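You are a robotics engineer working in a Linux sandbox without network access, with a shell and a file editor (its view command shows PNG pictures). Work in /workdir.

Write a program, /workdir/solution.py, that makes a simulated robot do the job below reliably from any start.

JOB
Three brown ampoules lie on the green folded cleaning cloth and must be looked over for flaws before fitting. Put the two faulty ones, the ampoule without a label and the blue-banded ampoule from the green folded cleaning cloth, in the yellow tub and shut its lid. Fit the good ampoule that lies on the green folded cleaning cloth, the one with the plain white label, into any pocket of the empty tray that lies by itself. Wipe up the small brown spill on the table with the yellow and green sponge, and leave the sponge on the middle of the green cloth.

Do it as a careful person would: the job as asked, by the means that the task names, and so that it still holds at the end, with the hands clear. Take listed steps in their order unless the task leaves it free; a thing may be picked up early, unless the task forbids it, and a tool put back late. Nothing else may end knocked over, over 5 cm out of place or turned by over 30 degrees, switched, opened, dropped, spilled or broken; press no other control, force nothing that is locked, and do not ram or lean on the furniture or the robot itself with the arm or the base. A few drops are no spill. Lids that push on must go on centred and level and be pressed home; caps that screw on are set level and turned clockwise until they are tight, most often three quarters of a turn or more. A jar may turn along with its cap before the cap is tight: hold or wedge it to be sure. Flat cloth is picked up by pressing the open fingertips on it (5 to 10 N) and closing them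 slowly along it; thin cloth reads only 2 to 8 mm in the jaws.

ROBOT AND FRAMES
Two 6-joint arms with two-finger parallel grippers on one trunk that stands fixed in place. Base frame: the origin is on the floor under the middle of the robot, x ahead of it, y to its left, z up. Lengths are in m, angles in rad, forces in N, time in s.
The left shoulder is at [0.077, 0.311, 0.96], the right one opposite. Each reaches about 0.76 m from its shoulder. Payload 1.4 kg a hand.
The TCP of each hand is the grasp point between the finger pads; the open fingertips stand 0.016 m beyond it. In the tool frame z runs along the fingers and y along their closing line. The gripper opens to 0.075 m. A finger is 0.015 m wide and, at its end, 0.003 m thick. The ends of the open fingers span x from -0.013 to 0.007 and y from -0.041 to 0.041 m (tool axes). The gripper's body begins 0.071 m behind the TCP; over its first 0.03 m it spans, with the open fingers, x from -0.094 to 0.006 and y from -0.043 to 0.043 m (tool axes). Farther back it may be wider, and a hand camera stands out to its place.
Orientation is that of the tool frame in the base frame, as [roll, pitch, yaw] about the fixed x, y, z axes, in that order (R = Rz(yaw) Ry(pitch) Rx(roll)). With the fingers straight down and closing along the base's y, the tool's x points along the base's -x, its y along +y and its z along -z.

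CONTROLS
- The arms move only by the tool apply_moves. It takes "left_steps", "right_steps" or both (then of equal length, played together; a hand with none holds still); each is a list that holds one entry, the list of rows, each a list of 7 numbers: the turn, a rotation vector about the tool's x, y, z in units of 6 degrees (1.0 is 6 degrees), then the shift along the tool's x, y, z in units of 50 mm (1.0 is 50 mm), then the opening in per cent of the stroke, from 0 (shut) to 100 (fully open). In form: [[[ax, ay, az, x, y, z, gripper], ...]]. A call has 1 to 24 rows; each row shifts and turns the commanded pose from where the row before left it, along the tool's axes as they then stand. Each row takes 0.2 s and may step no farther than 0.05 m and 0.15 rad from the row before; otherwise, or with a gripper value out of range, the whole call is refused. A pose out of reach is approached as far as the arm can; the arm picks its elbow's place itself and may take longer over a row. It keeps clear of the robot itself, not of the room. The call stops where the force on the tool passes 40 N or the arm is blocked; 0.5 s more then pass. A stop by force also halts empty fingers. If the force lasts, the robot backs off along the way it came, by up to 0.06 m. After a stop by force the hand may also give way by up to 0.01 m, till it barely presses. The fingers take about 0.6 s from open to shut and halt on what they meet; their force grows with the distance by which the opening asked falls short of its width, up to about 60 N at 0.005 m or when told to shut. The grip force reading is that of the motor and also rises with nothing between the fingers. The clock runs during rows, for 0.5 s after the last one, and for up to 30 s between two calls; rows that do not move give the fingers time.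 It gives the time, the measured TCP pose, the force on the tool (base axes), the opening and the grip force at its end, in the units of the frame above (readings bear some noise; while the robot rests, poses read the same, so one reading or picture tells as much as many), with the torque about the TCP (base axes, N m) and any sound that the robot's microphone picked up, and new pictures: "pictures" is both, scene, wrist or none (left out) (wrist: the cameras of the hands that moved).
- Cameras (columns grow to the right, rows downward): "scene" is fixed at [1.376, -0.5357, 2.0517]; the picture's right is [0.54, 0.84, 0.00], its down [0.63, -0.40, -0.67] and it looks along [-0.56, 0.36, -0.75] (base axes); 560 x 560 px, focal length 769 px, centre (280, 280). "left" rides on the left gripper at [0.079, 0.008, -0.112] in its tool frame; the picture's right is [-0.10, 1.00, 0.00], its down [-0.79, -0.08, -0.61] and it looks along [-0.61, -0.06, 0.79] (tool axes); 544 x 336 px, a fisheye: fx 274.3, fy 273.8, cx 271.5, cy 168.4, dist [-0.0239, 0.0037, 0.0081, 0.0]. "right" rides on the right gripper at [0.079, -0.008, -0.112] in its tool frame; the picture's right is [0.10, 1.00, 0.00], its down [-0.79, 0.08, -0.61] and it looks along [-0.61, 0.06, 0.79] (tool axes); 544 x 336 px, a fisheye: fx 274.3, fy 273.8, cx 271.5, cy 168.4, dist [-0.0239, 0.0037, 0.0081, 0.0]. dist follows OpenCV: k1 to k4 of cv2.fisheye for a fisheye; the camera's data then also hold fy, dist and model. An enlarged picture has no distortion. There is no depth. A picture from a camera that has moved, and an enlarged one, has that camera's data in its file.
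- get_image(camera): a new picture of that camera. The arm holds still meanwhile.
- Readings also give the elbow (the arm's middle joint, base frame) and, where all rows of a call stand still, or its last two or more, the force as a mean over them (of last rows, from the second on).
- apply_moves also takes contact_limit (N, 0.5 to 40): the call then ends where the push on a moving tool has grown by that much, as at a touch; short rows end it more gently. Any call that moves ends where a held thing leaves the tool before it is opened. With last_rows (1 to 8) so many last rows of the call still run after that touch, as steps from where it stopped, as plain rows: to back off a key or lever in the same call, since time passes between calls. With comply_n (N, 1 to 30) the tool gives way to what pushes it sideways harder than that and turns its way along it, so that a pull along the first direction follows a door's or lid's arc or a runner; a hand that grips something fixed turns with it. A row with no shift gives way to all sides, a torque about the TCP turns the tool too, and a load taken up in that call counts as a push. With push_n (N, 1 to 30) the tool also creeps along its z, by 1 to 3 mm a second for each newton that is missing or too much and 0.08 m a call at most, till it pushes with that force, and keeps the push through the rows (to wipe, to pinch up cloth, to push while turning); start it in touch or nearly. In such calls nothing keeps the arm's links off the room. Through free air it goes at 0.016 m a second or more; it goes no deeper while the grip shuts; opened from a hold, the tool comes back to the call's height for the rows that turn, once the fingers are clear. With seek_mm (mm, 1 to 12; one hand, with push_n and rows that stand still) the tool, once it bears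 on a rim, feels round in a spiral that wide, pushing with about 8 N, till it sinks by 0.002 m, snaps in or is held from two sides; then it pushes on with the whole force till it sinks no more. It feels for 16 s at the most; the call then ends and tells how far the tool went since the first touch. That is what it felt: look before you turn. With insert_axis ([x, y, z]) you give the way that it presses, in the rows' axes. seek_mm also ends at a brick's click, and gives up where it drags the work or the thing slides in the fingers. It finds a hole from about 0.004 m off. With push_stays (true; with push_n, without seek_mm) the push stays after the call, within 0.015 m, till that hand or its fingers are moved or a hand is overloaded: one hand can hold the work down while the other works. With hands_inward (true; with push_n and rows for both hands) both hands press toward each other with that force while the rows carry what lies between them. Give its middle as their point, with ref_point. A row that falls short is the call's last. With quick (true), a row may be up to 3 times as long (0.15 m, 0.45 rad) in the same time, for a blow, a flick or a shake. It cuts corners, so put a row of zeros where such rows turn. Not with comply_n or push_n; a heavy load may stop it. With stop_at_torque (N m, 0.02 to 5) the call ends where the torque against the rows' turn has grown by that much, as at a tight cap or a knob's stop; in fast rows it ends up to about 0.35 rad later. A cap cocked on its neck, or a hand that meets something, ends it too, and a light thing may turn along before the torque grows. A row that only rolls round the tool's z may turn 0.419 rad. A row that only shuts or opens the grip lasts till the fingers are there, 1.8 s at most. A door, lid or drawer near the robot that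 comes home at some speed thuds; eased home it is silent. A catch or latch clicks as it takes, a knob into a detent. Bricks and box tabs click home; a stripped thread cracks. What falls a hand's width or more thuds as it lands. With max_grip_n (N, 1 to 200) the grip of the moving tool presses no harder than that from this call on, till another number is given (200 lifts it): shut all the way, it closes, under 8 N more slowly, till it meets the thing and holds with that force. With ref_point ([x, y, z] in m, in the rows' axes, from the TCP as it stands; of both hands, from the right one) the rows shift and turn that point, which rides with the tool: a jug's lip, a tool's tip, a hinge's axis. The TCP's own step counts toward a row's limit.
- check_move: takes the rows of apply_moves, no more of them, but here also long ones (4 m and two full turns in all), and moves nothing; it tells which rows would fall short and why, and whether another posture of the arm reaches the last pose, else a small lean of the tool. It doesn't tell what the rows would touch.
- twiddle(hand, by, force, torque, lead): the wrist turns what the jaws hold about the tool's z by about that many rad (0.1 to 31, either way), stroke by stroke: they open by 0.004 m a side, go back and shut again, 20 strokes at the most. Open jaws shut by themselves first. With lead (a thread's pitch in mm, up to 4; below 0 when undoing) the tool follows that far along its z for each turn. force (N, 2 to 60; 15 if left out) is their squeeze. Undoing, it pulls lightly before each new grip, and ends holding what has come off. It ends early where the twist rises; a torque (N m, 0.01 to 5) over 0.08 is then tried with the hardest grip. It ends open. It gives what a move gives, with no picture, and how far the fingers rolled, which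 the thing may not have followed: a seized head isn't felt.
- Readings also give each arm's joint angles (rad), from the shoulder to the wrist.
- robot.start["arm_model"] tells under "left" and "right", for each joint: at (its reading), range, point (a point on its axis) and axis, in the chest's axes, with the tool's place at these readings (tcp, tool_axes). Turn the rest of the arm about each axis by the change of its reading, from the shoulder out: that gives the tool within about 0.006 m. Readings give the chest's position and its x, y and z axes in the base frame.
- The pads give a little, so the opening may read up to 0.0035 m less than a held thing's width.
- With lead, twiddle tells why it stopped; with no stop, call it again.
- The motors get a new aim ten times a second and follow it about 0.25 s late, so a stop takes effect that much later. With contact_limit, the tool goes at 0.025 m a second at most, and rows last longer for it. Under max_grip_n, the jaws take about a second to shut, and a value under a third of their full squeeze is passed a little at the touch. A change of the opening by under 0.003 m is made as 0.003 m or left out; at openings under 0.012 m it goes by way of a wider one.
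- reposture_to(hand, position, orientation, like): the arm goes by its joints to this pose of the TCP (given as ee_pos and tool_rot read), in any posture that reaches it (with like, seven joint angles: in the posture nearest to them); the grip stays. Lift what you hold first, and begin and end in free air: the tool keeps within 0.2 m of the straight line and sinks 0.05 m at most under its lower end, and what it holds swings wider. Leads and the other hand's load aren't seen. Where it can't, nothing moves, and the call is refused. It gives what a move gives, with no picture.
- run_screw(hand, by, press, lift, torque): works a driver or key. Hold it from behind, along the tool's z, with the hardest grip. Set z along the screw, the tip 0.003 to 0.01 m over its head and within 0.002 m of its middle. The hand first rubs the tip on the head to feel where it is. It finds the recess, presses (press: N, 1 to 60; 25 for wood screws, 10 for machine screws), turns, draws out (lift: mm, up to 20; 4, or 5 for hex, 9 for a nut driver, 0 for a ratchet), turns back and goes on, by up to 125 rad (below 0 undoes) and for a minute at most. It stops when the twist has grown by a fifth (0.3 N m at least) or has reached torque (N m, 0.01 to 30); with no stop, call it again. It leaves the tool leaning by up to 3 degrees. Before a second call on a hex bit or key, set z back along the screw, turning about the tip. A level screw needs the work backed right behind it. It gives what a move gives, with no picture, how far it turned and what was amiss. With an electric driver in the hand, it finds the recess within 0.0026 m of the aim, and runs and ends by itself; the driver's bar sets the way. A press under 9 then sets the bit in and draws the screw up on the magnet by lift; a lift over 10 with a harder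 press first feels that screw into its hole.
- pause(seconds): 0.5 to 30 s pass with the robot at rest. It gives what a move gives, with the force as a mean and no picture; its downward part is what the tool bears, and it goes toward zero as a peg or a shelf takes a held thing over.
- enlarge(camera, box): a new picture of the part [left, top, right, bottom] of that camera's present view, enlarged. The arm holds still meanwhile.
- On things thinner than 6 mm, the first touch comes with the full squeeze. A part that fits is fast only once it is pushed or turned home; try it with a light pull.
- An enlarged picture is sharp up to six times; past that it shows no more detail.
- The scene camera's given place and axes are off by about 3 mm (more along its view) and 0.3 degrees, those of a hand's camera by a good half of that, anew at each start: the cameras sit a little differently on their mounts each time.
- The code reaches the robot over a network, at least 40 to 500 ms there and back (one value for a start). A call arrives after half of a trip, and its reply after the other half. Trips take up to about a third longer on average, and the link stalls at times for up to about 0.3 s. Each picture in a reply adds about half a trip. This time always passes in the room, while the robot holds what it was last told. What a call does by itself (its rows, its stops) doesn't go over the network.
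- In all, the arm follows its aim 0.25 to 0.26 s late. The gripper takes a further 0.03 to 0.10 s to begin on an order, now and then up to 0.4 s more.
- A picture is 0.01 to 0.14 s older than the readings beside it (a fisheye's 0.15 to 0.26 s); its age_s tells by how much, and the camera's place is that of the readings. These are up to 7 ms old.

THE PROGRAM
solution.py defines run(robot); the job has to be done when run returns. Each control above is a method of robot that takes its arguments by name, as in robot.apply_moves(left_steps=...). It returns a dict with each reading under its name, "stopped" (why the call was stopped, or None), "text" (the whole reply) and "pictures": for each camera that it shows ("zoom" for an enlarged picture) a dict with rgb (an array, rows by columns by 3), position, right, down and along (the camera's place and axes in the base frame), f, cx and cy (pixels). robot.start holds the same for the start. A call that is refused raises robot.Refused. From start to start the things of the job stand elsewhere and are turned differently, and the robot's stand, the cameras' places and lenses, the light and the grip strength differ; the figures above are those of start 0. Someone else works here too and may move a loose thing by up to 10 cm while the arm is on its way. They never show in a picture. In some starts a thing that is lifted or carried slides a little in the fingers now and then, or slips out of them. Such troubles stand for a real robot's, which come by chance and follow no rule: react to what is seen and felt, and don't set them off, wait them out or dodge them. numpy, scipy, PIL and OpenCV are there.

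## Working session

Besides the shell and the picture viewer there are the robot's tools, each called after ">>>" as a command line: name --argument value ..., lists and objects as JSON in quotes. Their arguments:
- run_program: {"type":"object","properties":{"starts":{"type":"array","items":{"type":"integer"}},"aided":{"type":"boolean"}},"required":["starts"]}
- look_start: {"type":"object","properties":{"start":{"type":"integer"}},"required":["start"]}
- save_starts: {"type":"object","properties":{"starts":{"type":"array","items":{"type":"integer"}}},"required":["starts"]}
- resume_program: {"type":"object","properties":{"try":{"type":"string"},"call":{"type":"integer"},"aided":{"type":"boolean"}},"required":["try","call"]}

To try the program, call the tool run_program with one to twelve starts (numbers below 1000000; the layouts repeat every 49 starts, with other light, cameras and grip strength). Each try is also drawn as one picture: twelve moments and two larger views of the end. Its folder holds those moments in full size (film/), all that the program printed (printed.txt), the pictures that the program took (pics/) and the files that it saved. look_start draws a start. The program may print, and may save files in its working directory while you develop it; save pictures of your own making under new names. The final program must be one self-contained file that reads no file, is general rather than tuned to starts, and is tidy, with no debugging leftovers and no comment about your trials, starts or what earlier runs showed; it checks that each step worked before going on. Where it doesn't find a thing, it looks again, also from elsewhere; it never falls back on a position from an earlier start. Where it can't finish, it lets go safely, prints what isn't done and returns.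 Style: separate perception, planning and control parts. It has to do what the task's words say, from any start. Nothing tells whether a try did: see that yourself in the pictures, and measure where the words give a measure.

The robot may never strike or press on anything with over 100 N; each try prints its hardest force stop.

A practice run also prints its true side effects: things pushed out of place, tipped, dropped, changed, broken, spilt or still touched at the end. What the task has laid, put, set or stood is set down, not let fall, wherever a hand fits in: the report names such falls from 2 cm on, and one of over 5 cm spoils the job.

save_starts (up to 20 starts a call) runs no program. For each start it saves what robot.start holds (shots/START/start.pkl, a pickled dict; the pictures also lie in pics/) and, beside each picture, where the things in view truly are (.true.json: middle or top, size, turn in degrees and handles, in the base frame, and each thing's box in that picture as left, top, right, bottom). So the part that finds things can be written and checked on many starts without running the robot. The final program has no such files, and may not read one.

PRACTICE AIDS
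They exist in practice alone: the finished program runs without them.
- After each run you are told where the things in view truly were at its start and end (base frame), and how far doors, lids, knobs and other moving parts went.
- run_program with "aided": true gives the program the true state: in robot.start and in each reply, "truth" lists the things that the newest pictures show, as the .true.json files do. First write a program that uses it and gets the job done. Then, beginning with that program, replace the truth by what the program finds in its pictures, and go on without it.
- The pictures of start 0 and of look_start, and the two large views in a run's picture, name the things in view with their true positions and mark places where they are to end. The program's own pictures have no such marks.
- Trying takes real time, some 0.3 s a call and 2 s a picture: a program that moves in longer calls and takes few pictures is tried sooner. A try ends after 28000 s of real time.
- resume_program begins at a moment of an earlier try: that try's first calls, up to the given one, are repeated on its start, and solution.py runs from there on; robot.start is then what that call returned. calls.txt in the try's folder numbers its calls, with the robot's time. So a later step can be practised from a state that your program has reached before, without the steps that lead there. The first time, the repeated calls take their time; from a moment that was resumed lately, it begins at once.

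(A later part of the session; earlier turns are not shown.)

```bash
cd /workdir && cat src/e_planning.py src/f_control.py
```

```text
# =============================================================================
# Planning: reach, clearance and routes
# =============================================================================

JAWS = {"ampoule": 0.032, "sponge": STROKE}        # opening for the approach
TUB_JAWS, DRAG_JAWS = 0.019, 0.02
HOVER = 0.055
EASY_TILT, MOST_TILT = 30, 42                      # of the fingers in a grasp, in degrees
ROOMY = 0.032                                      # clearance kept on the way between places
HEEL = 0.0239                                      # from an ampoule's middle to the edge of its foot
WIPE_PATH = np.array([[0, 0], [0, 1], [0, -1], [1, -1], [1, 1], [-1, 1], [-1, -1], [0, -1], [0, 1], [0, -1], [0, 0]])
WIPE_HALF = (0.014, 0.034)


@dataclass(frozen=True)
class Plan:
    """Key poses of an action. `held` is the pose, in the tool's axes, that a grasped thing will have."""
    cost: float = np.inf
    poses: np.ndarray = None
    held: np.ndarray = None

    def __bool__(self):
        return bool(np.isfinite(self.cost))


def boxes_of(thing):
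    """A thing as boxes: (pose, half sizes)."""
    def box(half, low, high, x=0.0, y=0.0, parent=np.eye(4)):
        return thing.pose @ parent @ frame([x, y, (low + high) / 2]), np.array([*half, (high - low) / 2])

    if thing.kind == "tub":
        (x, y), wall, lid = TUB_HALF, TUB_WALL / 2, lid_frame(thing.lid)
        return ([box((wall, y), 0, TUB_HEIGHT, x=side * (x - wall)) for side in (1, -1)]
                + [box((x, wall), 0, TUB_HEIGHT, y=side * (y - wall)) for side in (1, -1)]
                + [box((length / 2, half_width), 0, LID_THICKNESS, x=length / 2, parent=lid)
                   for length, half_width in ((LID_LENGTH, LID_HALF_WIDTH), (TAB_LENGTH, TAB_HALF_WIDTH))])
    sizes = {"cloth": (CLOTH_HALF, 0, CLOTH_HEIGHT), "sponge": (SPONGE_HALF, 0, SPONGE_HEIGHT),
             "tray": (TRAY_HALF, 0, TRAY_HEIGHT), "ampoule": ((0.025, AMPOULE_RADIUS), -AMPOULE_RADIUS, AMPOULE_RADIUS)}
    return [box(*sizes[thing.kind])] if thing.kind in sizes else []


def skin_of(kind):
    """Points on a thing that can be carried, in its own axes."""
    if kind == "sponge":
        return np.vstack([rim_of(SPONGE_HALF, z, 0.015) for z in (0, SPONGE_HEIGHT)])
    return revolved([(-0.025, 0.005), (-0.012, 0.005), (0.0, 0.005), (0.012, 0.003), (0.025, 0.002)], 4)


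def hull_of(opening, kind=None, held=None):
    """The hand and its load as rows of x, y, z (tool axes), radius, and 1 for the parts that do the touching."""
    def balls(points, radius, front=0):
        points = np.asarray(points, float)
        doubt = 0.05 * np.linalg.norm(points - TIP_IN_TOOL, axis=1) * (1 - front)     # the tilt is never exact
        return np.column_stack([points, radius + doubt, np.full(len(points), front)])

    rows = [balls(finger_points(side, opening, 0.01), 0.0, 1) for side in (1, -1)]
    rows += [balls(palm_points(0.025), 0.002), balls(lattice([-0.044], [0], [-0.11, -0.14, -0.166]), 0.031),
             balls(lattice([-0.086], [-0.02, 0.02], [-0.098]), 0.014),
             balls(lattice(span(-0.01, 0.06, 0.018), [0], [-0.117]), 0.014), balls([[0.085, 0, -0.12]], 0.024)]
    if kind:
        rows.append(balls(carry(held, skin_of(kind)), 0.0, 1))
    return np.vstack(rows)


class Planner:
    """Plans for one arm, among the things as they are known."""

    FURNITURE = [("table", frame([0.72, 0.0, TABLE_Z - 0.1]), np.array([0.48, 1.0, 0.1])),
                 ("shelf", frame([0.03, 0.0, 0.895]), np.array([0.13, 0.5, 0.025])),
                 ("trunk", frame([0.03, 0.0, 0.45]), np.array([0.127, 0.25, 0.45]))]
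    CLUTTER = 0.012         # extra height above the table for all but the fingers and their load

    def __init__(self, hand, slant, things):
        self.hand, self.slant, self.things = hand, slant, things
        self.boxes = self.FURNITURE + [(name, *box) for name, thing in things.items() for box in boxes_of(thing)]

    def without(self, name):
        return Planner(self.hand, self.slant, {key: thing for key, thing in self.things.items() if key != name})

    def joints(self, poses):
        return solve_arm(self.hand, true_pose(poses, -self.slant))

    def strain(self, poses):
        """A cost for nearing the joints' limits; infinite out of reach."""
        margin = joint_margin(self.joints(poses))
        return np.where(margin < 0, np.inf, 12 * np.maximum(0.3 - margin, 0) ** 2)

    def gaps(self, points):
        """For each box, its name and the points' signed distances from it."""
        points = points.astype(np.float32)
        for name, pose, half in self.boxes:
            axes = pose[:3, :3].astype(np.float32)
            x, y, z = (np.abs(points @ axes[:, k] - float(pose[:3, 3] @ axes[:, k])) - float(half[k]) for k in range(3))
            outside = np.sqrt(np.maximum(x, 0) ** 2 + np.maximum(y, 0) ** 2 + np.maximum(z, 0) ** 2)
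            yield name, outside + np.minimum(np.maximum(np.maximum(x, y), z), 0)

    def clearance(self, poses, hull, touching=()):
        """The arm's least distance from anything; fingers and load may meet what `touching` names."""
        flat = poses.reshape(-1, 4, 4)
        elbow, knuckle, across, _ = arm_links(self.hand, solve_arm(self.hand, flat))
        arm = np.stack([knuckle, 0.7 * knuckle + 0.3 * elbow, carry(flat, WRIST_IN_TOOL) - 0.055 * across], axis=1)
        radius, front = np.append(hull[:, 3], [0.05, 0.045, 0.045]), np.append(hull[:, 4], [0, 0, 0])
        least = np.full(len(flat), np.inf)
        for name, gap in self.gaps(np.concatenate([carry(flat, hull[:, :3]), arm], axis=1)):
            allowance = radius + self.CLUTTER * (1 - front) * (name == "table") - front * (name in touching)
            least = np.minimum(least, (gap - allowance.astype(np.float32)).min(axis=1))
        return least.reshape(poses.shape[:-2])

    def cheapest(self, poses, costs, hull, wanted, touching=(), least=0.004):
        """Of candidates (each a row of key poses), the index and the full cost of the best."""
        costs = costs + self.strain(poses).max(axis=1)
        chosen, best = 0, np.inf
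        for batch in np.array_split(np.argsort(costs), len(costs) // 40 + 1):
            if costs[batch[0]] >= best:
                break
            gap = self.clearance(poses[batch], hull, touching).min(axis=1)
            total = costs[batch] + np.where(gap < least, np.inf, 4 * np.maximum(1 - gap / wanted, 0) ** 2)
            if total.min() < best:
                chosen, best = batch[total.argmin()], total.min()
        return chosen, best

    def best_of(self, poses, *demands, **options):
        chosen, cost = self.cheapest(poses, *demands, **options)
        return Plan(cost, poses[chosen])

    def sweep(self, start, goal, step):
        """Poses from start (left out) to goal with every joint turning evenly."""
        first, last = self.joints(start), self.joints(goal)
        distance, angle = gap_between(start, goal)
        count = int(np.ceil(max(1.15 * distance / step, angle / 0.11, np.abs(last - first).max() / 0.13, 1)))
        joints = first + np.arange(1, count + 1)[:, None] / count * (last - first)
        return true_pose(arm_links(self.hand, joints)[3], self.slant)

    def route(self, start, goal, hull, step):
        """The shortest way that draws out, swings over and goes in with room to spare; None if there is none."""
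        def ways_out(pose):
            ways = [shifted(pose, rise * UP - back * pose[:3, 2])
                    for rise in (0, 0.025, 0.055, 0.1, 0.15, 0.2) for back in (0, 0.035, 0.08)]
            return [pose] + [way for way in ways[1:] if np.isfinite(self.strain(way))]

        def length(corners):
            return np.linalg.norm(np.diff(tip_of(np.array([start, *corners, goal])), axis=0), axis=1) @ [1.2, 1, 1.2]

        end_gaps = self.clearance(np.array([start, goal]), hull)
        best, least_lack = None, 0.7 * ROOMY
        for out, over in sorted(((a, b) for a in ways_out(start) for b in ways_out(goal)), key=length):
            path = np.concatenate([line_between(start, out, step)[:None if out is not start else 0],
                                   self.sweep(out, over, step),
                                   line_between(over, goal, step)[:None if over is not goal else 0]])
            dense = np.concatenate([path, (path + np.concatenate([[start], path[:-1]])) / 2])
            away = np.linalg.norm(tip_of(dense)[:, None] - tip_of(np.array([start, goal])), axis=-1)
            gap = self.clearance(dense, hull)
            lack = np.max(np.minimum(ROOMY, (end_gaps + 0.25 * away).min(axis=1)) - gap)
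            if lack < least_lack and gap.min() > min(0.004, end_gaps.min() - 0.002):
                best, least_lack = path, lack
                if lack < 0.002:
                    break
        return best


# =============================================================================
# Planning: the poses for each action
# =============================================================================

def raised(poses, *heights):
    """For each pose, a row of key poses at these heights above it."""
    return np.stack([shifted(poses, np.multiply.outer(height, UP)) for height in heights], axis=-3)


def plan_view(planner, point, distance, hull, target=None, yaw=None, aside=False):
    """A pose from which the hand's camera looks down on a point, past the fingers and past other things.

    With `aside` the point appears beside a bulky load.
    """
    ahead = bearing(planner.hand, point)
    turns, tilts, scales, sides = lattice(np.radians(np.arange(-90, 91, 15)), np.radians(np.arange(-5, 56, 6)),
                                          [1, 1.25], [-0.6, 0.6] if aside else [0]).T
    lens, aim = np.array([0.079, 0, -0.112]), unit(np.array([-0.42, 0, 0.91]) + sides[:, None] * [0, 1, 0])
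    rotations = tool_rotation(ahead + turns, tilts)
    poses = frame(point - np.einsum("nij,nj->ni", rotations, lens + distance * scales[:, None] * aim), rotations)
    sight = point + np.linspace(0.1, 0.8, 12)[:, None, None] * (carry(poses, lens) - point)
    hidden = sum(ramp(-gap.min(axis=0), -0.035, 0) for name, gap in planner.gaps(sight) if name == "tub" != target)
    costs = 2 * np.abs(tilts - 0.1) + np.abs(wrap(ahead + turns - (ahead if yaw is None else yaw))) + scales + hidden
    return planner.best_of(poses[:, None], costs, hull, 0.045, least=0.02)


def grasp_choices(name, thing, most_tilt):
    """Ways to grip a thing: tool poses, the thing's pose in the hand once the jaws have aligned it, and costs."""
    tilts = span(6, most_tilt, 6)
    if thing.kind == "ampoule":             # the foot of the good one has to stick out far enough for its pocket
        flip, twist, tilt, lean, along = lattice([0, 180], span(-30, 30, 10), tilts, [-8, 0, 8],
                                                 [-0.003 if name == "plain" else -0.009]).T
        height, costs = -0.0037, np.abs(tilt - 8) / 25 + (twist / 18) ** 2 + (lean / 8) ** 2
    else:
        flip, twist, tilt, lean, along = lattice([0, 180], span(-12, 12, 6), tilts, span(-8, 8, 4), span(-0.02, 0.02, 0.01)).T
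        height = 0.007 + 0.0003 * np.abs(lean)
        costs = np.abs(tilt - 18) / 30 + (twist / 9) ** 2 + (lean / 7) ** 2 + (along / 0.018) ** 2
    flip, twist, tilt, lean = np.radians([flip, twist, tilt, lean])
    points = carry(thing.pose, np.stack(np.broadcast_arrays(along, 0.0, height), axis=-1))
    aligned = tool_pose(points, tool_rotation(thing.yaw + flip, tilt))
    return tool_pose(points, tool_rotation(thing.yaw + flip + twist, tilt, lean)), np.linalg.inv(aligned) @ thing.pose, costs


def any_purpose(planner, held):
    return 0.0


def plan_grasp(planner, name, purpose, most_tilt=MOST_TILT):
    """The grasp that is best together with what follows; `purpose(planner, held)` is the cost of that."""
    thing = planner.things[name]
    poses, helds, costs = grasp_choices(name, thing, most_tilt)
    keys, hull = raised(poses, HOVER / 2, HOVER / 2, 0), hull_of(JAWS[thing.kind])
    keys[:, 0] = shifted(keys[:, 0], -0.6 * HOVER * poses[:, :3, 2])
    touching = ("table", "cloth", name) + ("tray", "tub") * (thing.ground == "plastic")
    later = planner.without(name)
    floor = costs + planner.strain(keys).max(axis=1)
    rough = np.column_stack([helds[:, 0, 0] / 0.02, helds[:, 2, 0] / 0.02, helds[:, 0, 3] / 0.006]).round()
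    groups = np.unique(rough, axis=0, return_inverse=True)[1].ravel()
    best = Plan()
    for group in sorted(set(groups), key=lambda g: floor[groups == g].min()):
        members = np.flatnonzero(groups == group)
        if floor[members].min() >= best.cost - 0.2:
            break
        chosen, cost = planner.cheapest(keys[members], costs[members], hull, 0.015, touching)
        if cost < best.cost:
            held = helds[members[chosen]]
            best = min(best, Plan(cost + purpose(later, held), keys[members[chosen]], held), key=lambda plan: plan.cost)
    return best


def plan_drag(planner):
    """Poses above the sponge, with the fingertips on its top, and where they have drawn it toward the arm."""
    sponge, best = planner.things["sponge"], Plan()
    top, ahead = sponge.position + SPONGE_HEIGHT * UP, bearing(planner.hand, sponge.position)
    ways, lengths = lattice(np.radians(span(-45, 45, 15)), [0.06, 0.09]).T
    pulls = -lengths[:, None] * heading(ahead + ways)
    for swing, tilt in np.radians(lattice([-30, 0, 30], span(15, 55, 10))):
        on = tool_pose(top, tool_rotation(ahead + swing, tilt))
        poses = np.array([[shifted(on, 0.04 * UP), on, shifted(on, pull / 2), shifted(on, pull)] for pull in pulls])
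        costs = np.abs(ways) + 20 * (lengths.max() - lengths) + abs(swing) + tilt
        hull = hull_of(DRAG_JAWS, "sponge", np.linalg.inv(on) @ sponge.pose)
        best = min(best, planner.without("sponge").best_of(poses, costs, hull, 0.02, ("table",)), key=lambda plan: plan.cost)
    return best


def plan_tub_release(planner, held):
    """Poses above the tub and as deep inside it as the hand fits with its ampoule."""
    tub, hull = planner.things["tub"], hull_of(TUB_JAWS, "ampoule", held)
    turns, tilts, leans, depths = lattice(np.radians(span(-75, 75, 15)), np.radians(span(0, 80, 10)),
                                          np.radians([-20, 0, 20]), span(-0.015, 0.069, 0.012)).T
    rotations = tool_rotation(bearing(planner.hand, tub.position) + turns - tub.yaw, tilts, leans)
    points = (hull[:, :3] - TIP_IN_TOOL) @ np.swapaxes(rotations, 1, 2)
    inside = (points[..., 2] - depths[:, None] < 0.008) & (hull[:, 4] > 0)
    inside[:, -len(skin_of("ampoule")):] = True
    room = np.subtract(TUB_HALF, TUB_WALL)
    low = -room - np.where(inside[..., None], points[..., :2], np.inf).min(axis=1)
    high = room - np.where(inside[..., None], points[..., :2], -np.inf).max(axis=1)
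    spare, middle = (high - low) / 2, (high + low) / 2
    toward = unit((SHOULDER_AXIS[planner.hand] - tub.position) @ tub.pose[:3, :2])
    places = np.concatenate([middle + share * np.maximum(spare - 0.012, 0) * np.clip(2 * toward, -1, 1) for share in (0, 1)])
    rotations, depths, lowest = (np.concatenate([values] * 2) for values in (rotations, depths, points[..., 2][:, hull[:, 4] > 0].min(axis=1)))
    poses = tub.pose @ tool_pose(np.column_stack([places, TUB_HEIGHT - depths]), rotations)
    fall = TUB_HEIGHT - depths + lowest - TUB_WALL
    costs = np.tile(np.where(spare.min(axis=1) < 0.008, np.inf, np.abs(leans) + 0.3 * np.abs(turns)), 2)
    costs = costs + np.maximum(fall - 0.02, 0) / 0.025 + np.where(fall < 0.01, np.inf, 0) + np.repeat([0, 0.3], len(turns))
    rise = np.maximum(depths - lowest + 0.022, 0)
    return planner.best_of(raised(poses, rise, rise / 2, 0 * rise), costs, hull, 0.014)


def plan_lid_push(planner, goal):
    """Shut fingertips that come in behind the lid and lead it round its hinge to the angle `goal`."""
    tub, hull = planner.things["tub"], hull_of(0.0)
    yaws, tilts, leans = lattice(np.radians(span(-100, 100, 12.5)), np.radians(span(0, 80, 10)), np.radians(span(-60, 60, 20))).T
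    rotations = tool_rotation(bearing(planner.hand, tub.position) + yaws, tilts, leans)
    index, out, aside = lattice(np.arange(len(yaws)), [0.054, 0.068], [-0.034, -0.017, 0, 0.017, 0.034]).T
    index, fingers = index.astype(int), hull[hull[:, 4] > 0, :3] - TIP_IN_TOOL

    def pushing(angle, chosen, gap=0.0):
        """Poses that just touch the lid at an angle, and how far the touch is from being square."""
        lid = tub.pose @ lid_frame(angle)
        x, y, z = np.moveaxis(fingers @ np.swapaxes(rotations[index[chosen]], 1, 2) @ lid[:3, :3], -1, 0)
        on_lid = (x + out[chosen, None] < TAB_LENGTH) & (np.abs(y + aside[chosen, None]) < LID_HALF_WIDTH + 0.004)
        on_lid &= (x + out[chosen, None] < LID_LENGTH + 0.004) | (np.abs(y + aside[chosen, None]) < TAB_HALF_WIDTH + 0.008)
        lead = np.where(on_lid, -z, 0)
        tips = np.column_stack([out[chosen], aside[chosen], LID_THICKNESS + lead.max(axis=1) + gap])
        return tool_pose(carry(lid, tips), rotations[index[chosen]]), (lead / (np.hypot(x, y) + 0.012)).max(axis=1)

    usable = np.flatnonzero(np.isfinite(planner.strain(
        tool_pose(carry(tub.pose @ lid_frame(tub.lid), np.column_stack([out, aside, 0 * out])), rotations[index]))))
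    if not len(usable):
        return Plan()
    behind = pushing(tub.lid, usable, 0.018)[0]
    arc, slips = zip(*(pushing(angle, usable) for angle in np.linspace(tub.lid, goal, 4)))
    poses = np.stack([shifted(behind, -0.045 * behind[:, :3, 2]), behind, *arc], axis=1)
    costs = 6 * np.max(slips, axis=0) ** 2 + (aside[usable] / 0.04) ** 2 + (0.068 - out[usable]) / 0.03
    costs += (0.4 * np.abs(yaws) + 0.5 * np.abs(leans) + (1.5 if goal == 0 else 0.3) * tilts)[index[usable]]
    swung = Planner(planner.hand, planner.slant, {**planner.things, "tub": replace(tub, lid=0.0)})
    order = np.argsort(costs + planner.strain(poses).max(axis=1))[:600]
    entry = planner.clearance(poses[order, :2], hull).min(axis=1)
    costs = costs[order] + np.where(entry < 0.008, np.inf, 4 * np.maximum(1 - entry / 0.016, 0) ** 2)
    chosen, cost = swung.cheapest(poses[order, 2:5], costs + planner.strain(poses[order]).max(axis=1), hull, 0.015)
    best = usable[order[chosen:chosen + 1]]
    arc = [pushing(angle, best)[0][0] for angle in span(tub.lid, goal, 0.12)]
    return Plan(cost, np.array([*poses[order[chosen], :2], *arc]))


def heel_of(pose):
    """The lowest point of an ampoule that slopes down toward its foot."""
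    axis = pose[:3, 0]
    return pose[:3, 3] - HEEL * axis - 0.005 * unit(UP - axis[2] * axis)


def seat_pose(tray, heel, slope):
    """An ampoule that slopes down along the pockets, with its lowest point at `heel` in the tray's axes."""
    pose = frame(np.zeros(3), turn([0, -slope, 0]))
    return tray.pose @ shifted(pose, heel - heel_of(pose))


def choose_pocket(planner, held):
    """The pocket and the ampoule's slope that the arm serves most easily, and the cost of that."""
    if held[0, 0] > 0:                      # the foot has to point at the camera
        return None, None, np.inf
    pockets, slopes = lattice(POCKETS, np.radians([22, 18, 14])).T
    poses = np.array([seat_pose(planner.things["tray"], [-0.028, pocket, 0.004], slope)
                      for pocket, slope in zip(pockets, slopes)]) @ np.linalg.inv(held)
    costs = (pockets / 0.06) ** 2 + 15 * (slopes.max() - slopes)
    chosen, cost = planner.cheapest(raised(poses, 0.03, 0), costs, hull_of(0.016, "ampoule", held), 0.015, ("table", "tray"))
    return pockets[chosen], slopes[chosen], cost


def plan_wipe(planner, held):
    """A pose above the spill, then the corners of the sponge's way over it."""
    spill, turns = planner.things["spill"], np.radians(span(-105, 105, 15))
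    yaws = bearing(planner.hand, spill.position) + turns + np.pi * (held[0, 0] > 0)
    way = frame([[0, 0, 0.035], *np.column_stack([WIPE_PATH * WIPE_HALF, np.zeros(len(WIPE_PATH))])])
    keys = frame(spill.position, turn(yaws[:, None] * UP))[:, None] @ way @ np.linalg.inv(held)
    return planner.best_of(keys, 0.4 * np.abs(turns), hull_of(0.04, "sponge", held), 0.02, ("table",))


def plan_laying(planner, kind, held, places, yaw=None):
    """Poses above and at the first-rate one of `places` (rows of x, y, z, cost), the thing turned near `yaw`."""
    index, yaws, slopes = lattice(np.arange(len(places)), np.radians(np.arange(0, 360, 15)), np.radians([-10, -5, 0, 5, 10])).T
    places = np.asarray(places)[index.astype(int)]
    rotations = turn(yaws[:, None] * UP) @ turn(slopes[:, None] * [0, 1, 0])
    lift = 0.04 * np.abs(slopes) if kind == "sponge" else AMPOULE_RADIUS + 0.02 * np.abs(slopes)
    poses = frame(places[:, :3] + lift[:, None] * UP, rotations) @ np.linalg.inv(held)
    costs = places[:, 3] + 6 * np.abs(slopes) + 0.3 * np.abs(planner.joints(poses)[:, 5])
    if yaw is not None:
        costs += 2 * np.abs(wrap(yaws - yaw, SYMMETRY[kind]))
    return planner.best_of(raised(poses, 0.035, 0), costs, hull_of(JAWS[kind], kind, held), 0.02, ("table", "cloth"))


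# =============================================================================
# Control: moving the arms and taking pictures
# =============================================================================

JOINT_FRICTION = np.array([0.003, 0.013, 0.010, 0.006, 0.005, 0.005])      # rad of command lost to friction


class Trouble(Exception):
    """A step did not go as planned."""


class Slipped(Trouble):
    """The load has left the fingers."""


class Link:
    """The connection to the robot, with its newest reading and the sounds that it has heard."""

    def __init__(self, robot):
        self.robot, self.reading, self.sounds, self.at_rest = robot, dict(robot.start), "", True

    def call(self, name, **arguments):
        try:
            reply = getattr(self.robot, name)(**arguments)
        except self.robot.Refused as refusal:
            raise Trouble(f"the robot refused a call ({refusal})") from refusal
        self.at_rest = name != "apply_moves"
        if "left_ee_pos" in reply:
            self.reading = reply
        self.sounds += " ".join(line for line in reply["text"].splitlines() if "heard" in line)
        return reply

    def scene(self):
        return Shot(self.call("get_image", camera="scene")["pictures"]["scene"])


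class Arm:
    """One arm. It takes and gives true poses; `slant` tells how far its readings were last seen to be off."""

    def __init__(self, link, hand):
        self.link, self.hand, self.slant = link, hand, np.zeros(3)
        self.aim, self.aim_known = self.reading, True       # the robot's commanded pose, tracked row by row
        self.width = self.opening                           # the commanded opening
        self.load = None                                    # (name, kind, pose in the tool's axes)
        self.fisheye = Camera(link.reading["pictures"][hand])
        self.mount = np.linalg.inv(self.reading) @ self.fisheye.pose

    @property
    def reading(self):
        values = self.link.reading
        return frame(values[self.hand + "_ee_pos"], Rotation.from_euler("xyz", values[self.hand + "_tool_rot"]).as_matrix())

    @property
    def pose(self):
        return true_pose(self.reading, self.slant)

    @property
    def opening(self):
        return self.link.reading[self.hand + "_opening"]

    @property
    def hull(self):
        return hull_of(max(self.opening, 0.0), *(self.load[1:] if self.load else ()))

    def holds_anything(self):
        return self.opening > 0.002

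    def holds_well(self, kind):
        """Whether the jaws stand as wide as a square grip on this kind of thing leaves them."""
        low, high = {"ampoule": (0.0075, 0.0135), "sponge": (0.027, 0.068)}[kind]
        return low < self.opening < high

    def _send(self, aims, **options):
        """Play commanded poses as rows. Returns whether all of them were within reach."""
        percent = float(np.clip(100 * self.width / STROKE, 0, 100))
        for first in range(0, len(aims), 24):
            chain = np.array([self.aim, *aims[first:first + 24]])
            steps = np.linalg.inv(chain[:-1]) @ chain[1:]
            rows = np.column_stack([np.degrees(turn_of(steps[:, :3, :3])) / 6, steps[:, :3, 3] / 0.05, [percent] * len(steps)])
            reply = self.link.call("apply_moves", **{self.hand + "_steps": [rows.tolist()]}, **options)
            short = any("out of reach" in key for key in reply)
            self.aim = self.reading if reply["stopped"] or short else chain[-1]
            self.aim_known &= not (reply["stopped"] or short)
            if self.load and ("left the tool" in (reply["stopped"] or "") or not self.holds_anything()):
                raise Slipped(f"the {self.load[1]} slipped from the fingers")
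            if reply["stopped"]:
                raise Trouble(f"the {self.hand} arm was stopped ({reply['stopped']})")
            if short:
                return False
        return True

    def follow(self, poses):
        """Lead the tool through poses, aiming each joint beyond them by what friction will take."""
        start = now = solve_arm(self.hand, self.reading)
        slack = solve_arm(self.hand, self.aim) - now
        limit = np.clip(np.abs(slack), JOINT_FRICTION, 1.8 * JOINT_FRICTION)
        low, high = np.where(slack < 0, -limit, -JOINT_FRICTION), np.where(slack > 0, limit, JOINT_FRICTION)
        aims = [self.aim]
        for joints in solve_arm(self.hand, true_pose(np.asarray(poses), -self.slant)):
            slack, now = np.clip(slack + 8 * (joints - now), low, high), joints
            aims.extend(line_between(aims[-1], arm_links(self.hand, joints + slack)[3], 0.04, 0.14))
        known = self.aim_known
        reached = self._send(aims[1:])
        if reached and not known and np.abs(now - start).max() > 0.1:
            self.aim, self.aim_known = arm_links(self.hand, solve_arm(self.hand, self.reading) + slack)[3], True
        return reached

    def move(self, goal, step=0.015):
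        return self.follow(line_between(self.pose, goal, step))

    def settle(self, goal, tolerance=0.0015, tries=3):
        """Move straight to a pose and correct until the fingertips read within the tolerance."""
        for _ in range(tries):
            if np.linalg.norm(tip_of(self.pose) - tip_of(goal)) < tolerance and gap_between(self.pose, goal)[1] < 0.03:
                break
            self.move(goal, 0.01)

    def lower(self, start, depth, lag=0.004, step=0.003, until=lambda: False):
        """Feel down from a pose until the tool trails by `lag`. Returns whether it met something."""
        for drop in span(step, depth, step):
            goal = shifted(start, -drop * UP)
            self.follow([goal])
            if until() or (tip_of(self.pose) - tip_of(goal))[2] > lag:
                return True
        return False

    def grip(self, width, force=None):
        """Set the jaws, waiting until they are there."""
        self.width = width
        self._send([self.aim], **({} if force is None else {"max_grip_n": force}))

    def release(self, width):
        self.load = None
        self.grip(width)

    def look(self, point=None, radius=None, masked=True):
        """A picture from the hand's camera: the whole of it, or enlarged to show `radius` around a point."""
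        if not self.link.at_rest:
            self.link.call("pause", seconds=0.5)
        if point is None:
            picture = self.link.call("get_image", camera=self.hand)["pictures"][self.hand]
        else:
            lens, size = self.pose @ self.mount, self.fisheye.size
            half = min(self.fisheye.focal[0] * np.arctan(radius / np.linalg.norm(point - lens[:3, 3])), size[1] / 2 - 1)
            centre = np.clip(self.fisheye.project(point, lens), half, size - half - 1)
            box = [int(edge) for edge in (*(centre - half), *(centre + half))]
            picture = self.link.call("enlarge", camera=self.hand, box=box)["pictures"]["zoom"]
        own = [finger_points(side, self.opening, 0.02) for side in (1, -1)] + [palm_points(0.02)]
        if self.load:
            own.append(carry(self.load[2], 1.1 * skin_of(self.load[1])))
        shot = Shot(picture, self.reading, [carry(self.reading, points) for points in own] if masked else ())
        shot.take_slant(self.slant)
        return shot
```

```bash
cd /workdir && cat build.sh tools/debug.py && ./build.sh dev && ls runs | tail -8
```

```text
#!/bin/sh
cd /workdir
if [ "$1" = final ]; then cat src/*.py > solution.py; else cat src/*.py tools/debug.py $2 > solution.py; fi
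python3 -c "import ast;ast.parse(open('solution.py').read())" && wc -l solution.py


# ---- development wrapper (never part of the final file)
import functools, pickle, time as _time, traceback
np.set_printoptions(precision=4, suppress=True, linewidth=170)
LOG = []; STATE = {'tag': '', 'truth': None, 'calls': 0}
_DBG = open('debug.txt', 'w')
def dbg(*a): print(f"[{STATE['calls']:3d}]", *a, file=_DBG, flush=True)
_call = Link.call
def call(self, name, **kw):
    r = _call(self, name, **kw); STATE['calls'] += 1
    if r.get('truth'): STATE['truth'] = r['truth']
    extra = [l[:140] for l in r['text'].split('\n') if 'heard' in l or 'out of reach' in l]
    o = tuple(round(r.get(h + '_opening', 0), 3) for h in HANDS)
    if name == 'apply_moves' and STATE.get('o') and max(abs(a - b) for a, b in zip(o, STATE['o'])) > 0.0015 and len(next(iter(kw.values()))[0]) > 1: dbg('   opening', o)
    if 'left_opening' in r: STATE['o'] = o
    if r.get('stopped') or extra: dbg('   !', r.get('stopped') or '', extra)
    return r
Link.call = call
_shot = Shot.__init__
def shot_init(self, picture, wrist=None, hiding=()):
    _shot(self, picture, wrist, hiding); self.index = len(LOG)
    p = dict(picture); p['rgb'] = cv2.imencode('.png', picture['rgb'])[1]
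    LOG.append(dict(tag=STATE['tag'], pic=p, wrist=wrist, hiding=hiding, truth=STATE['truth'], call=STATE['calls']))
Shot.__init__ = shot_init
_slant = Shot.take_slant
def take_slant(self, s):
    LOG[self.index].setdefault('slant', s); _slant(self, s)
Shot.take_slant = take_slant
def fmt(v):
    if isinstance(v, Thing): return f"{v.kind}{(v.position*1000).round().astype(int).tolist()} y{np.degrees(v.yaw):.0f}" + (f" lid{np.degrees(v.lid):.0f}" if v.kind == 'tub' else '')
    if isinstance(v, Arm): return v.hand[0].upper()
    if isinstance(v, Shot): return f"#{v.index}"
    if isinstance(v, Plan): return f"Plan({v.cost:.1f})"
    if isinstance(v, np.ndarray) and v.shape == (4, 4): return f"tip{(tip_of(v)*1000).round().astype(int).tolist()} t{np.degrees(np.arccos(np.clip(-v[2,2],-1,1))):.0f}"
    if isinstance(v, np.ndarray): return str((v*1000).round(1).tolist()) if v.size < 5 else 'arr'
    if isinstance(v, dict): return '{' + ', '.join(fmt(x) for x in v.values()) + '}'
    if isinstance(v, (list, tuple)): return '(' + ', '.join(fmt(x) for x in v) + ')'
    if isinstance(v, (float, np.floating)): return f"{v:.3g}"
    if callable(v) or isinstance(v, (World, Worker, Planner)): return ''
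    return str(v)
def trace(owner, name, enter=False, args=True, after=None):
    f = getattr(owner, name) if owner else globals()[name]
    @functools.wraps(f)
    def g(*a, **k):
        text = name + ' ' + (' '.join(filter(None, map(fmt, a))) if args else ' '.join(fmt(x) for x in a if isinstance(x, (Shot, Arm, str))))
        if enter: STATE['tag'] = name; dbg('>', text)
        if a and isinstance(a[0], Shot) or len(a) > 1 and isinstance(a[1], Shot):
            LOG[next(x for x in a if isinstance(x, Shot)).index].setdefault('uses', []).append((name, [dict(x.things) if isinstance(x, World) else x for x in a if not isinstance(x, Shot)]))
        r = f(*a, **k)
        if not enter: dbg('   ', text, '->', fmt(r), after(*a) if after else '')
        return r
    if owner: setattr(owner, name, g)
    else: globals()[name] = g
for n in ('take_stock', 'discard', 'shut_lid', 'push_lid', 'fit_good_ampoule', 'check_seat', 'wipe', 'rest_sponge', 'pick', 'lay', 'lay_aside', 'drag_sponge', 'inspect', 'find_ampoule', 'survey', 'recover'):
    if hasattr(Job, n): trace(Job, n, True)
def true_seat(job, arm=None):
    T = STATE['truth'] or []; am = [t for t in T if t['name'] == 'ampoule' and t['centre'][0] < 0.62]; tr = [t for t in T if t['name'] == 'empty ampoule tray' and 'centre' in t and t['centre'][2] < 0.726]
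    s = ''
    if arm:
        est = carry(np.linalg.inv(job.things['tray'].pose), (arm.pose @ arm.load[2])[:3, 3]); h = arm.load[2]
        s = f"est {fmt(est)} held {fmt(h[:3,3])} {np.degrees(np.arctan2(-h[2,0],-h[0,0])):.0f}"
    if am and tr:
        true = np.subtract(am[0]['centre'], [*tr[0]['centre'][:2], 0.72]) @ turn(np.radians(tr[0]['yaw'] + 90) * UP)
        s += f" TRUE {fmt(true)} tray {fmt(np.array(tr[0]['centre'][:2]))}" + (f" ERR {fmt(true - est)}" if arm else '')
    return s
trace(Job, 'sight_heel', after=true_seat); trace(Job, 'tub_is_below'); trace(Job, 'go', after=lambda job, arm, goal: fmt(tip_of(arm.pose) - tip_of(goal)))
trace(Arm, 'lower', after=lambda arm, *a: fmt(arm.pose) + f" F{arm.link.reading[arm.hand+'_wrist_force']}"); trace(Arm, 'grip', after=lambda arm, *a: arm.opening)
trace(World, 'sight', args=False); trace(World, 'observe_ampoules', args=False, after=lambda w, *a: fmt({k: v for k, v in w.things.items() if v.kind == 'ampoule'}))
_refine = refine
def refine(shot, things):
    r = _refine(shot, things); LOG[shot.index].setdefault('fits', []).append((things, r)); dbg('      refine', fmt(shot), [t.kind for t in things], fmt(r[1]), fmt(r[2])); return r
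trace(None, 'spill_left', args=False); trace(None, 'lies_seated', args=False, after=lambda *a: true_seat(None)); trace(None, 'fit_ampoule', args=False) if 0 else None
_print = print
def print(*a, **k):
    _print(*a, **k)
    if 'file' not in k:
        dbg('PRINT', *a)
        if any(isinstance(x, Exception) and not isinstance(x, Trouble) for x in a): _print(traceback.format_exc())
def MAIN(job): job.run()
def run(robot):
    t0 = _time.time()
    try: MAIN(Job(robot))
    finally:
        dbg('cpu', _time.process_time(), 'wall', _time.time() - t0)
        def plain(v):
            if isinstance(v, Thing): return ('Thing', v.kind, v.position, v.yaw, v.lid, v.ground)
            if isinstance(v, dict): return {k: plain(x) for k, x in v.items()}
            if isinstance(v, (list, tuple)): return type(v)(plain(x) for x in v)
            return v
        pickle.dump(plain(LOG), open('log.pkl', 'wb'))
1887 solution.py
021_start111
021_start55
021_start98
022_start166
022_start55
022_start91
022_start93
022_start98
```

>>> run_program --starts '[188,165,172,158,157,181]'

```text
start 188: the program ran to its end; ended at 633 s after 392 calls; force stops 1, the hardest at 40 N; side effects: none; picture: runs/023_start188/film.png
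truly, at the start (base frame, m): unlabelled ampoule middle [0.446, 0.22, 0.745], turned -90.0 degrees; yellow reject tub top [0.602, -0.079, 0.723], turned 57.0 degrees; blue-banded ampoule middle [0.446, 0.17, 0.745], turned -90.0 degrees; reject tub lid middle [0.543, -0.041, 0.856], turned to 120.2 degrees (shut 0.0, open 125.0); ampoule middle [0.446, 0.115, 0.745], turned -90.0 degrees; empty ampoule tray top [0.39, -0.03, 0.721], turned -90.0 degrees; sponge middle [0.616, -0.293, 0.736]; folded cleaning cloth middle [0.44, 0.17, 0.73], turned -90.0 degrees; empty ampoule tray middle [0.39, -0.03, 0.723], turned -90.0 degrees; yellow reject tub middle [0.603, -0.08, 0.767], turned 57.0 degrees
truly, at the end (base frame, m): unlabelled ampoule middle [0.356, 0.07, 0.725], turned -45.0 degrees; yellow reject tub top [0.602, -0.079, 0.723], turned 57.0 degrees; blue-banded ampoule middle [0.429, 0.235, 0.746], turned 170.0 degrees; reject tub lid middle [0.543, -0.041, 0.856], turned to 120.2 degrees (shut 0.0, open 125.0); ampoule middle [0.391, -0.029, 0.726], turned 89.0 degrees; empty ampoule tray top [0.391, -0.023, 0.721], turned -91.0 degrees; sponge middle [0.45, 0.184, 0.758]; folded cleaning cloth middle [0.44, 0.172, 0.73], turned -89.0 degrees; long carton flap middle [0.596, 0.628, 0.874], turned to 128.0 degrees (shut 0.0, open 170.0); carton side panel middle [0.605, -0.432, 0.73], turned to 1.2 degrees (shut 86.0, open 0.0)
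truly, parts that move: reject tub lid turns from 0 (shut) to 125 (open) degrees: 120.2 at the start, 120.2 to 120.2 on the way, 120.2 at the end; long carton flap turns from 0 (shut) to 170 (open) degrees: 128 at the start, 128 to 128 on the way, 128 at the end; short carton flap turns from 0 (shut) to 170 (open) degrees: 3.9 at the start, 3.9 to 3.9 on the way, 3.9 at the end; carton side panel turns from 86 (shut) to 0 (open) degrees: 1.2 at the start, 1.2 to 86 on the way, 1.2 at the end; carton side panel turns from 86 (shut) to 0 (open) degrees: 1.2 at the start, 1.2 to 1.2 on the way, 1.2 at the end; carton end flap turns from 0 (shut) to 92 (open) degrees: 0 at the start, 0 to 90 on the way, 90 at the end; carton front panel turns from 86 (shut) to 0 (open) degrees: 1.2 at the start, 1.2 to 86 on the way, 1.2 at the end; carton side panel turns from 86 (shut) to 0 (open) degrees: 1.2 at the start, 1.2 to 1.2 on the way, 1.2 at the end
done: find the things
  trouble: the left arm was stopped (stopped in row 1 (left hand): the force on the tool passed its limit at 40 N (the readings are from after the stop); the commanded pose is now the measured one)
  trouble: the ampoule is no longer where it was
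  trouble: the ampoule is no longer where it was
  trouble: the ampoule is no longer where it was
  trouble: the ampoule is no longer where it was
NOT DONE: put the ampoule without a label in the tub (the ampoule is no longer where it was)
  trouble: the ampoule is no longer where it was
  trouble: the ampoule is no longer where it was
  trouble: the ampoule is no longer where it was
  trouble: the ampoule is no longer where it was
  trouble: the ampoule is no longer where it was
NOT DONE: put the blue-banded ampoule in the tub (the ampoule is no longer where it was)
NOT DONE: shut the tub's lid (an earlier step is not done)
done: fit the good ampoule into the tray
  trouble: the sponge is no longer where it was
done: wipe up the spill
  trouble: the sponge lies off the middle of the cloth
  trouble: the sponge lies off the middle of the cloth
done: leave the sponge on the middle of the cloth
done: clear the hands

start 165: the program ran to its end; ended at 308 s after 197 calls; force stops 0; side effects: none; picture: runs/023_start165/film.png
truly, at the start (base frame, m): unlabelled ampoule middle [0.496, 0.27, 0.745], turned -90.0 degrees; blue-banded ampoule middle [0.496, 0.22, 0.745], turned -90.0 degrees; reject tub lid middle [0.553, -0.024, 0.856], turned to 120.2 degrees (shut 0.0, open 125.0); ampoule middle [0.496, 0.165, 0.745], turned -90.0 degrees; empty ampoule tray top [0.44, 0.02, 0.721], turned -90.0 degrees; sponge middle [0.619, -0.251, 0.736]; folded cleaning cloth middle [0.49, 0.22, 0.73], turned -90.0 degrees; empty ampoule tray middle [0.44, 0.02, 0.723], turned -90.0 degrees; yellow reject tub middle [0.563, 0.046, 0.767], turned 172.0 degrees
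truly, at the end (base frame, m): yellow reject tub top [0.563, 0.045, 0.723], turned 172.0 degrees; reject tub lid middle [0.564, 0.048, 0.817], turned to -0.0 degrees (shut 0.0, open 125.0); ampoule middle [0.439, 0.015, 0.726], turned 89.0 degrees; empty ampoule tray top [0.44, 0.022, 0.721], turned -91.0 degrees; sponge middle [0.496, 0.221, 0.756]; folded cleaning cloth middle [0.49, 0.218, 0.73], turned -90.0 degrees
truly, parts that move: reject tub lid turns from 0 (shut) to 125 (open) degrees: 120.2 at the start, -0 to 120.2 on the way, -0 at the end; carton side panel turns from 86 (shut) to 0 (open) degrees: 1.2 at the start, 1.2 to 86 on the way, 86 at the end; carton front panel turns from 86 (shut) to 0 (open) degrees: 1.2 at the start, 1.2 to 86 on the way, 1.2 at the end; carton end flap turns from 0 (shut) to 92 (open) degrees: 0 at the start, 0 to 90 on the way, 0 at the end; carton end flap turns from 0 (shut) to 92 (open) degrees: 0 at the start, 0 to 0 on the way, 0 at the end; carton end flap turns from 0 (shut) to 92 (open) degrees: 90 at the start, 90 to 90 on the way, 90 at the end; carton side panel turns from 86 (shut) to 0 (open) degrees: 86 at the start, 86 to 86 on the way, 86 at the end; carton side panel turns from 86 (shut) to 0 (open) degrees: 86 at the start, 86 to 86 on the way, 86 at the end
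done: find the things
done: put the ampoule without a label in the tub
done: put the blue-banded ampoule in the tub
done: shut the tub's lid
done: fit the good ampoule into the tray
done: wipe up the spill
done: leave the sponge on the middle of the cloth
done: clear the hands

start 172: the program ran to its end; ended at 387 s after 257 calls; force stops 0; side effects: none; picture: runs/023_start172/film.png
truly, at the start (base frame, m): unlabelled ampoule middle [0.496, 0.27, 0.745], turned -90.0 degrees; yellow reject tub top [0.639, -0.04, 0.723], turned 145.0 degrees; blue-banded ampoule middle [0.496, 0.22, 0.745], turned -90.0 degrees; reject tub lid middle [0.598, -0.097, 0.856], turned to 120.2 degrees (shut 0.0, open 125.0); ampoule middle [0.496, 0.165, 0.745], turned -90.0 degrees; empty ampoule tray top [0.44, 0.02, 0.721], turned -90.0 degrees; sponge middle [0.628, -0.237, 0.736]; folded cleaning cloth middle [0.49, 0.22, 0.73], turned -90.0 degrees; empty ampoule tray middle [0.44, 0.02, 0.723], turned -90.0 degrees
truly, at the end (base frame, m): yellow reject tub top [0.639, -0.04, 0.723], turned 145.0 degrees; reject tub lid middle [0.641, -0.037, 0.817], turned to -0.0 degrees (shut 0.0, open 125.0); ampoule middle [0.441, 0.014, 0.726], turned 91.0 degrees; empty ampoule tray top [0.44, 0.02, 0.721], turned -90.0 degrees; sponge middle [0.498, 0.213, 0.756]; folded cleaning cloth middle [0.49, 0.215, 0.73], turned -90.0 degrees
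truly, parts that move: reject tub lid turns from 0 (shut) to 125 (open) degrees: 120.2 at the start, -0 to 120.2 on the way, -0 at the end; carton side panel turns from 86 (shut) to 0 (open) degrees: 1.2 at the start, 1.2 to 86 on the way, 86 at the end; carton front panel turns from 86 (shut) to 0 (open) degrees: 1.2 at the start, 1.2 to 86 on the way, 1.2 at the end; carton end flap turns from 0 (shut) to 92 (open) degrees: 0 at the start, 0 to 0 on the way, 0 at the end; carton end flap turns from 0 (shut) to 92 (open) degrees: 90 at the start, 90 to 90 on the way, 90 at the end; carton side panel turns from 86 (shut) to 0 (open) degrees: 86 at the start, 86 to 86 on the way, 86 at the end; carton end flap turns from 0 (shut) to 92 (open) degrees: 90 at the start, 90 to 90 on the way, 90 at the end; carton end flap turns from 0 (shut) to 92 (open) degrees: 90 at the start, 90 to 90 on the way, 90 at the end
done: find the things
done: put the ampoule without a label in the tub
done: put the blue-banded ampoule in the tub
done: shut the tub's lid
done: fit the good ampoule into the tray
  trouble: the grip missed the sponge
done: wipe up the spill
done: leave the sponge on the middle of the cloth
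done: clear the hands

start 158: the program ran to its end; ended at 328 s after 232 calls; force stops 0; side effects: none; picture: runs/023_start158/film.png
truly, at the start (base frame, m): unlabelled ampoule middle [0.496, 0.27, 0.745], turned -90.0 degrees; yellow reject tub top [0.668, 0.037, 0.723], turned -139.0 degrees; blue-banded ampoule middle [0.496, 0.22, 0.745], turned -90.0 degrees; reject tub lid middle [0.714, -0.016, 0.856], turned to 120.2 degrees (shut 0.0, open 125.0); ampoule middle [0.496, 0.165, 0.745], turned -90.0 degrees; empty ampoule tray top [0.44, 0.02, 0.721], turned -90.0 degrees; sponge middle [0.578, -0.147, 0.736]; folded cleaning cloth middle [0.49, 0.22, 0.73], turned -90.0 degrees; empty ampoule tray middle [0.44, 0.02, 0.723], turned -90.0 degrees
truly, at the end (base frame, m): yellow reject tub top [0.668, 0.04, 0.723], turned -138.0 degrees; reject tub lid middle [0.666, 0.042, 0.817], turned to -0.0 degrees (shut 0.0, open 125.0); ampoule middle [0.437, 0.016, 0.726], turned -91.0 degrees; empty ampoule tray top [0.438, 0.022, 0.721], turned -91.0 degrees; sponge middle [0.488, 0.229, 0.756]; folded cleaning cloth middle [0.49, 0.218, 0.73], turned -90.0 degrees
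truly, parts that move: reject tub lid turns from 0 (shut) to 125 (open) degrees: 120.2 at the start, -0 to 120.2 on the way, -0 at the end; carton side panel turns from 86 (shut) to 0 (open) degrees: 86 at the start, 86 to 86 on the way, 86 at the end; carton front panel turns from 86 (shut) to 0 (open) degrees: 86 at the start, 1.2 to 86 on the way, 1.2 at the end; carton end flap turns from 0 (shut) to 92 (open) degrees: 90 at the start, 90 to 90 on the way, 90 at the end; carton end flap turns from 0 (shut) to 92 (open) degrees: 90 at the start, 90 to 90 on the way, 90 at the end; carton side panel turns from 86 (shut) to 0 (open) degrees: 86 at the start, 86 to 86 on the way, 86 at the end; carton side panel turns from 86 (shut) to 0 (open) degrees: 86 at the start, 1.2 to 86 on the way, 1.2 at the end; carton end flap turns from 0 (shut) to 92 (open) degrees: 90 at the start, 0 to 90 on the way, 0 at the end
done: find the things
done: put the ampoule without a label in the tub
done: put the blue-banded ampoule in the tub
done: shut the tub's lid
done: fit the good ampoule into the tray
done: wipe up the spill
done: leave the sponge on the middle of the cloth
done: clear the hands

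start 157: the program ran to its end; ended at 678 s after 402 calls; force stops 0; side effects: sponge tipped; picture: runs/023_start157/film.png
truly, at the start (base frame, m): unlabelled ampoule middle [0.446, 0.17, 0.745], turned -90.0 degrees; yellow reject tub top [0.591, -0.125, 0.723], turned 43.0 degrees; blue-banded ampoule middle [0.446, 0.12, 0.745], turned -90.0 degrees; reject tub lid middle [0.543, -0.074, 0.856], turned to 120.2 degrees (shut 0.0, open 125.0); ampoule middle [0.446, 0.065, 0.745], turned -90.0 degrees; empty ampoule tray top [0.39, -0.08, 0.721], turned -90.0 degrees; sponge middle [0.549, -0.3, 0.736]; folded cleaning cloth middle [0.44, 0.12, 0.73], turned -90.0 degrees; empty ampoule tray middle [0.39, -0.08, 0.723], turned -90.0 degrees; long carton flap middle [0.596, 0.578, 0.874], turned to 128.0 degrees (shut 0.0, open 170.0); yellow reject tub middle [0.591, -0.126, 0.767], turned 43.0 degrees; short carton flap middle [0.464, 0.741, 0.824], turned to 3.9 degrees (shut 0.0, open 170.0)
truly, at the end (base frame, m): unlabelled ampoule middle [0.442, 0.161, 0.745], turned -106.0 degrees; blue-banded ampoule middle [0.441, 0.113, 0.745], turned -101.0 degrees; reject tub lid middle [0.543, -0.074, 0.856], turned to 120.2 degrees (shut 0.0, open 125.0); ampoule middle [0.389, -0.085, 0.726], turned -90.0 degrees; empty ampoule tray top [0.39, -0.079, 0.721], turned -90.0 degrees; sponge middle [0.46, 0.134, 0.773]; folded cleaning cloth middle [0.435, 0.109, 0.73], turned -98.0 degrees; long carton flap middle [0.596, 0.578, 0.874], turned to 128.0 degrees (shut 0.0, open 170.0); carton side panel middle [0.605, -0.482, 0.73], turned to 1.2 degrees (shut 86.0, open 0.0)
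truly, parts that move: reject tub lid turns from 0 (shut) to 125 (open) degrees: 120.2 at the start, 120.2 to 120.2 on the way, 120.2 at the end; long carton flap turns from 0 (shut) to 170 (open) degrees: 128 at the start, 128 to 128 on the way, 128 at the end; short carton flap turns from 0 (shut) to 170 (open) degrees: 3.9 at the start, 3.9 to 3.9 on the way, 3.9 at the end; carton side panel turns from 86 (shut) to 0 (open) degrees: 1.2 at the start, 1.2 to 86 on the way, 1.2 at the end; carton front panel turns from 86 (shut) to 0 (open) degrees: 86 at the start, 1.2 to 86 on the way, 86 at the end; carton end flap turns from 0 (shut) to 92 (open) degrees: 90 at the start, 0 to 90 on the way, 90 at the end; carton side panel turns from 86 (shut) to 0 (open) degrees: 86 at the start, 86 to 86 on the way, 86 at the end; carton end flap turns from 0 (shut) to 92 (open) degrees: 0 at the start, 0 to 0 on the way, 0 at the end
done: find the things
  trouble: the ampoule is no longer where it was
  trouble: the ampoule is no longer where it was
  trouble: the ampoule is no longer where it was
  trouble: the ampoule is no longer where it was
  trouble: the ampoule is no longer where it was
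NOT DONE: put the ampoule without a label in the tub (the ampoule is no longer where it was)
  trouble: no grasp on the ampoule is within reach
  trouble: no grasp on the ampoule is within reach
  trouble: no grasp on the ampoule is within reach
  trouble: no grasp on the ampoule is within reach
  trouble: no grasp on the ampoule is within reach
NOT DONE: put the blue-banded ampoule in the tub (no grasp on the ampoule is within reach)
NOT DONE: shut the tub's lid (an earlier step is not done)
done: fit the good ampoule into the tray
done: wipe up the spill
  trouble: the sponge was not found
  trouble: the sponge lies off the middle of the cloth
  trouble: the grip missed the sponge
  trouble: the sponge was not found
  trouble: the sponge was not found
NOT DONE: leave the sponge on the middle of the cloth (the sponge was not found)
done: clear the hands

start 181: the program ran to its end; ended at 1422 s after 718 calls; force stops 0; side effects: none; picture: runs/023_start181/film.png
truly, at the start (base frame, m): unlabelled ampoule middle [0.396, 0.17, 0.745], turned -90.0 degrees; yellow reject tub top [0.529, -0.071, 0.723], turned 68.0 degrees; blue-banded ampoule middle [0.396, 0.12, 0.745], turned -90.0 degrees; reject tub lid middle [0.464, -0.044, 0.856], turned to 120.2 degrees (shut 0.0, open 125.0); ampoule middle [0.396, 0.065, 0.745], turned -90.0 degrees; empty ampoule tray top [0.34, -0.08, 0.721], turned -90.0 degrees; sponge middle [0.462, -0.236, 0.736]; folded cleaning cloth middle [0.39, 0.12, 0.73], turned -90.0 degrees; empty ampoule tray middle [0.34, -0.08, 0.723], turned -90.0 degrees; long carton flap middle [0.546, 0.578, 0.874], turned to 128.0 degrees (shut 0.0, open 170.0); yellow reject tub middle [0.53, -0.071, 0.767], turned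 68.0 degrees; short carton flap middle [0.414, 0.741, 0.824], turned to 3.9 degrees (shut 0.0, open 170.0); ampoule middle [0.508, 0.728, 0.784], turned 27.0 degrees
truly, at the end (base frame, m): unlabelled ampoule middle [0.398, -0.174, 0.725], turned -123.0 degrees; yellow reject tub top [0.529, -0.071, 0.723], turned 68.0 degrees; blue-banded ampoule middle [0.528, -0.078, 0.728], turned 148.0 degrees; reject tub lid middle [0.464, -0.044, 0.856], turned to 120.2 degrees (shut 0.0, open 125.0); ampoule middle [0.351, -0.08, 0.728], turned -92.0 degrees; empty ampoule tray top [0.349, -0.085, 0.721], turned -90.0 degrees; sponge middle [0.39, 0.11, 0.756]; folded cleaning cloth middle [0.393, 0.116, 0.73], turned -91.0 degrees; carton side panel middle [0.555, -0.482, 0.73], turned to 1.2 degrees (shut 86.0, open 0.0); carton front panel middle [0.587, -0.49, 0.738], turned to 1.2 degrees (shut 86.0, open 0.0); carton end flap middle [0.567, -0.571, 0.721], turned to 90.0 degrees (shut 0.0, open 92.0)
truly, parts that move: reject tub lid turns from 0 (shut) to 125 (open) degrees: 120.2 at the start, 120.2 to 120.2 on the way, 120.2 at the end; long carton flap turns from 0 (shut) to 170 (open) degrees: 128 at the start, 128 to 128 on the way, 128 at the end; short carton flap turns from 0 (shut) to 170 (open) degrees: 3.9 at the start, 3.9 to 3.9 on the way, 3.9 at the end; carton side panel turns from 86 (shut) to 0 (open) degrees: 1.2 at the start, 1.2 to 86 on the way, 1.2 at the end; carton front panel turns from 86 (shut) to 0 (open) degrees: 1.2 at the start, 1.2 to 86 on the way, 1.2 at the end; carton end flap turns from 0 (shut) to 92 (open) degrees: 90 at the start, 0 to 90 on the way, 90 at the end; carton side panel turns from 86 (shut) to 0 (open)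 degrees: 86 at the start, 86 to 86 on the way, 86 at the end; carton side panel turns from 86 (shut) to 0 (open) degrees: 1.2 at the start, 1.2 to 1.2 on the way, 1.2 at the end
done: find the things
  trouble: the right arm found no clear way
  trouble: the right arm found no clear way
  trouble: the right arm found no clear way
  trouble: the right arm found no clear way
  trouble: the right arm found no clear way
NOT DONE: put the ampoule without a label in the tub (the right arm found no clear way)
done: put the blue-banded ampoule in the tub
NOT DONE: shut the tub's lid (an earlier step is not done)
  trouble: the ampoule's foot did not find a pocket
  trouble: the ampoule does not lie flat in its pocket
  trouble: the ampoule was not found
  trouble: the ampoule was not found
  trouble: the ampoule was not found
NOT DONE: fit the good ampoule into the tray (the ampoule was not found)
done: wipe up the spill
done: leave the sponge on the middle of the cloth
done: clear the hands
```

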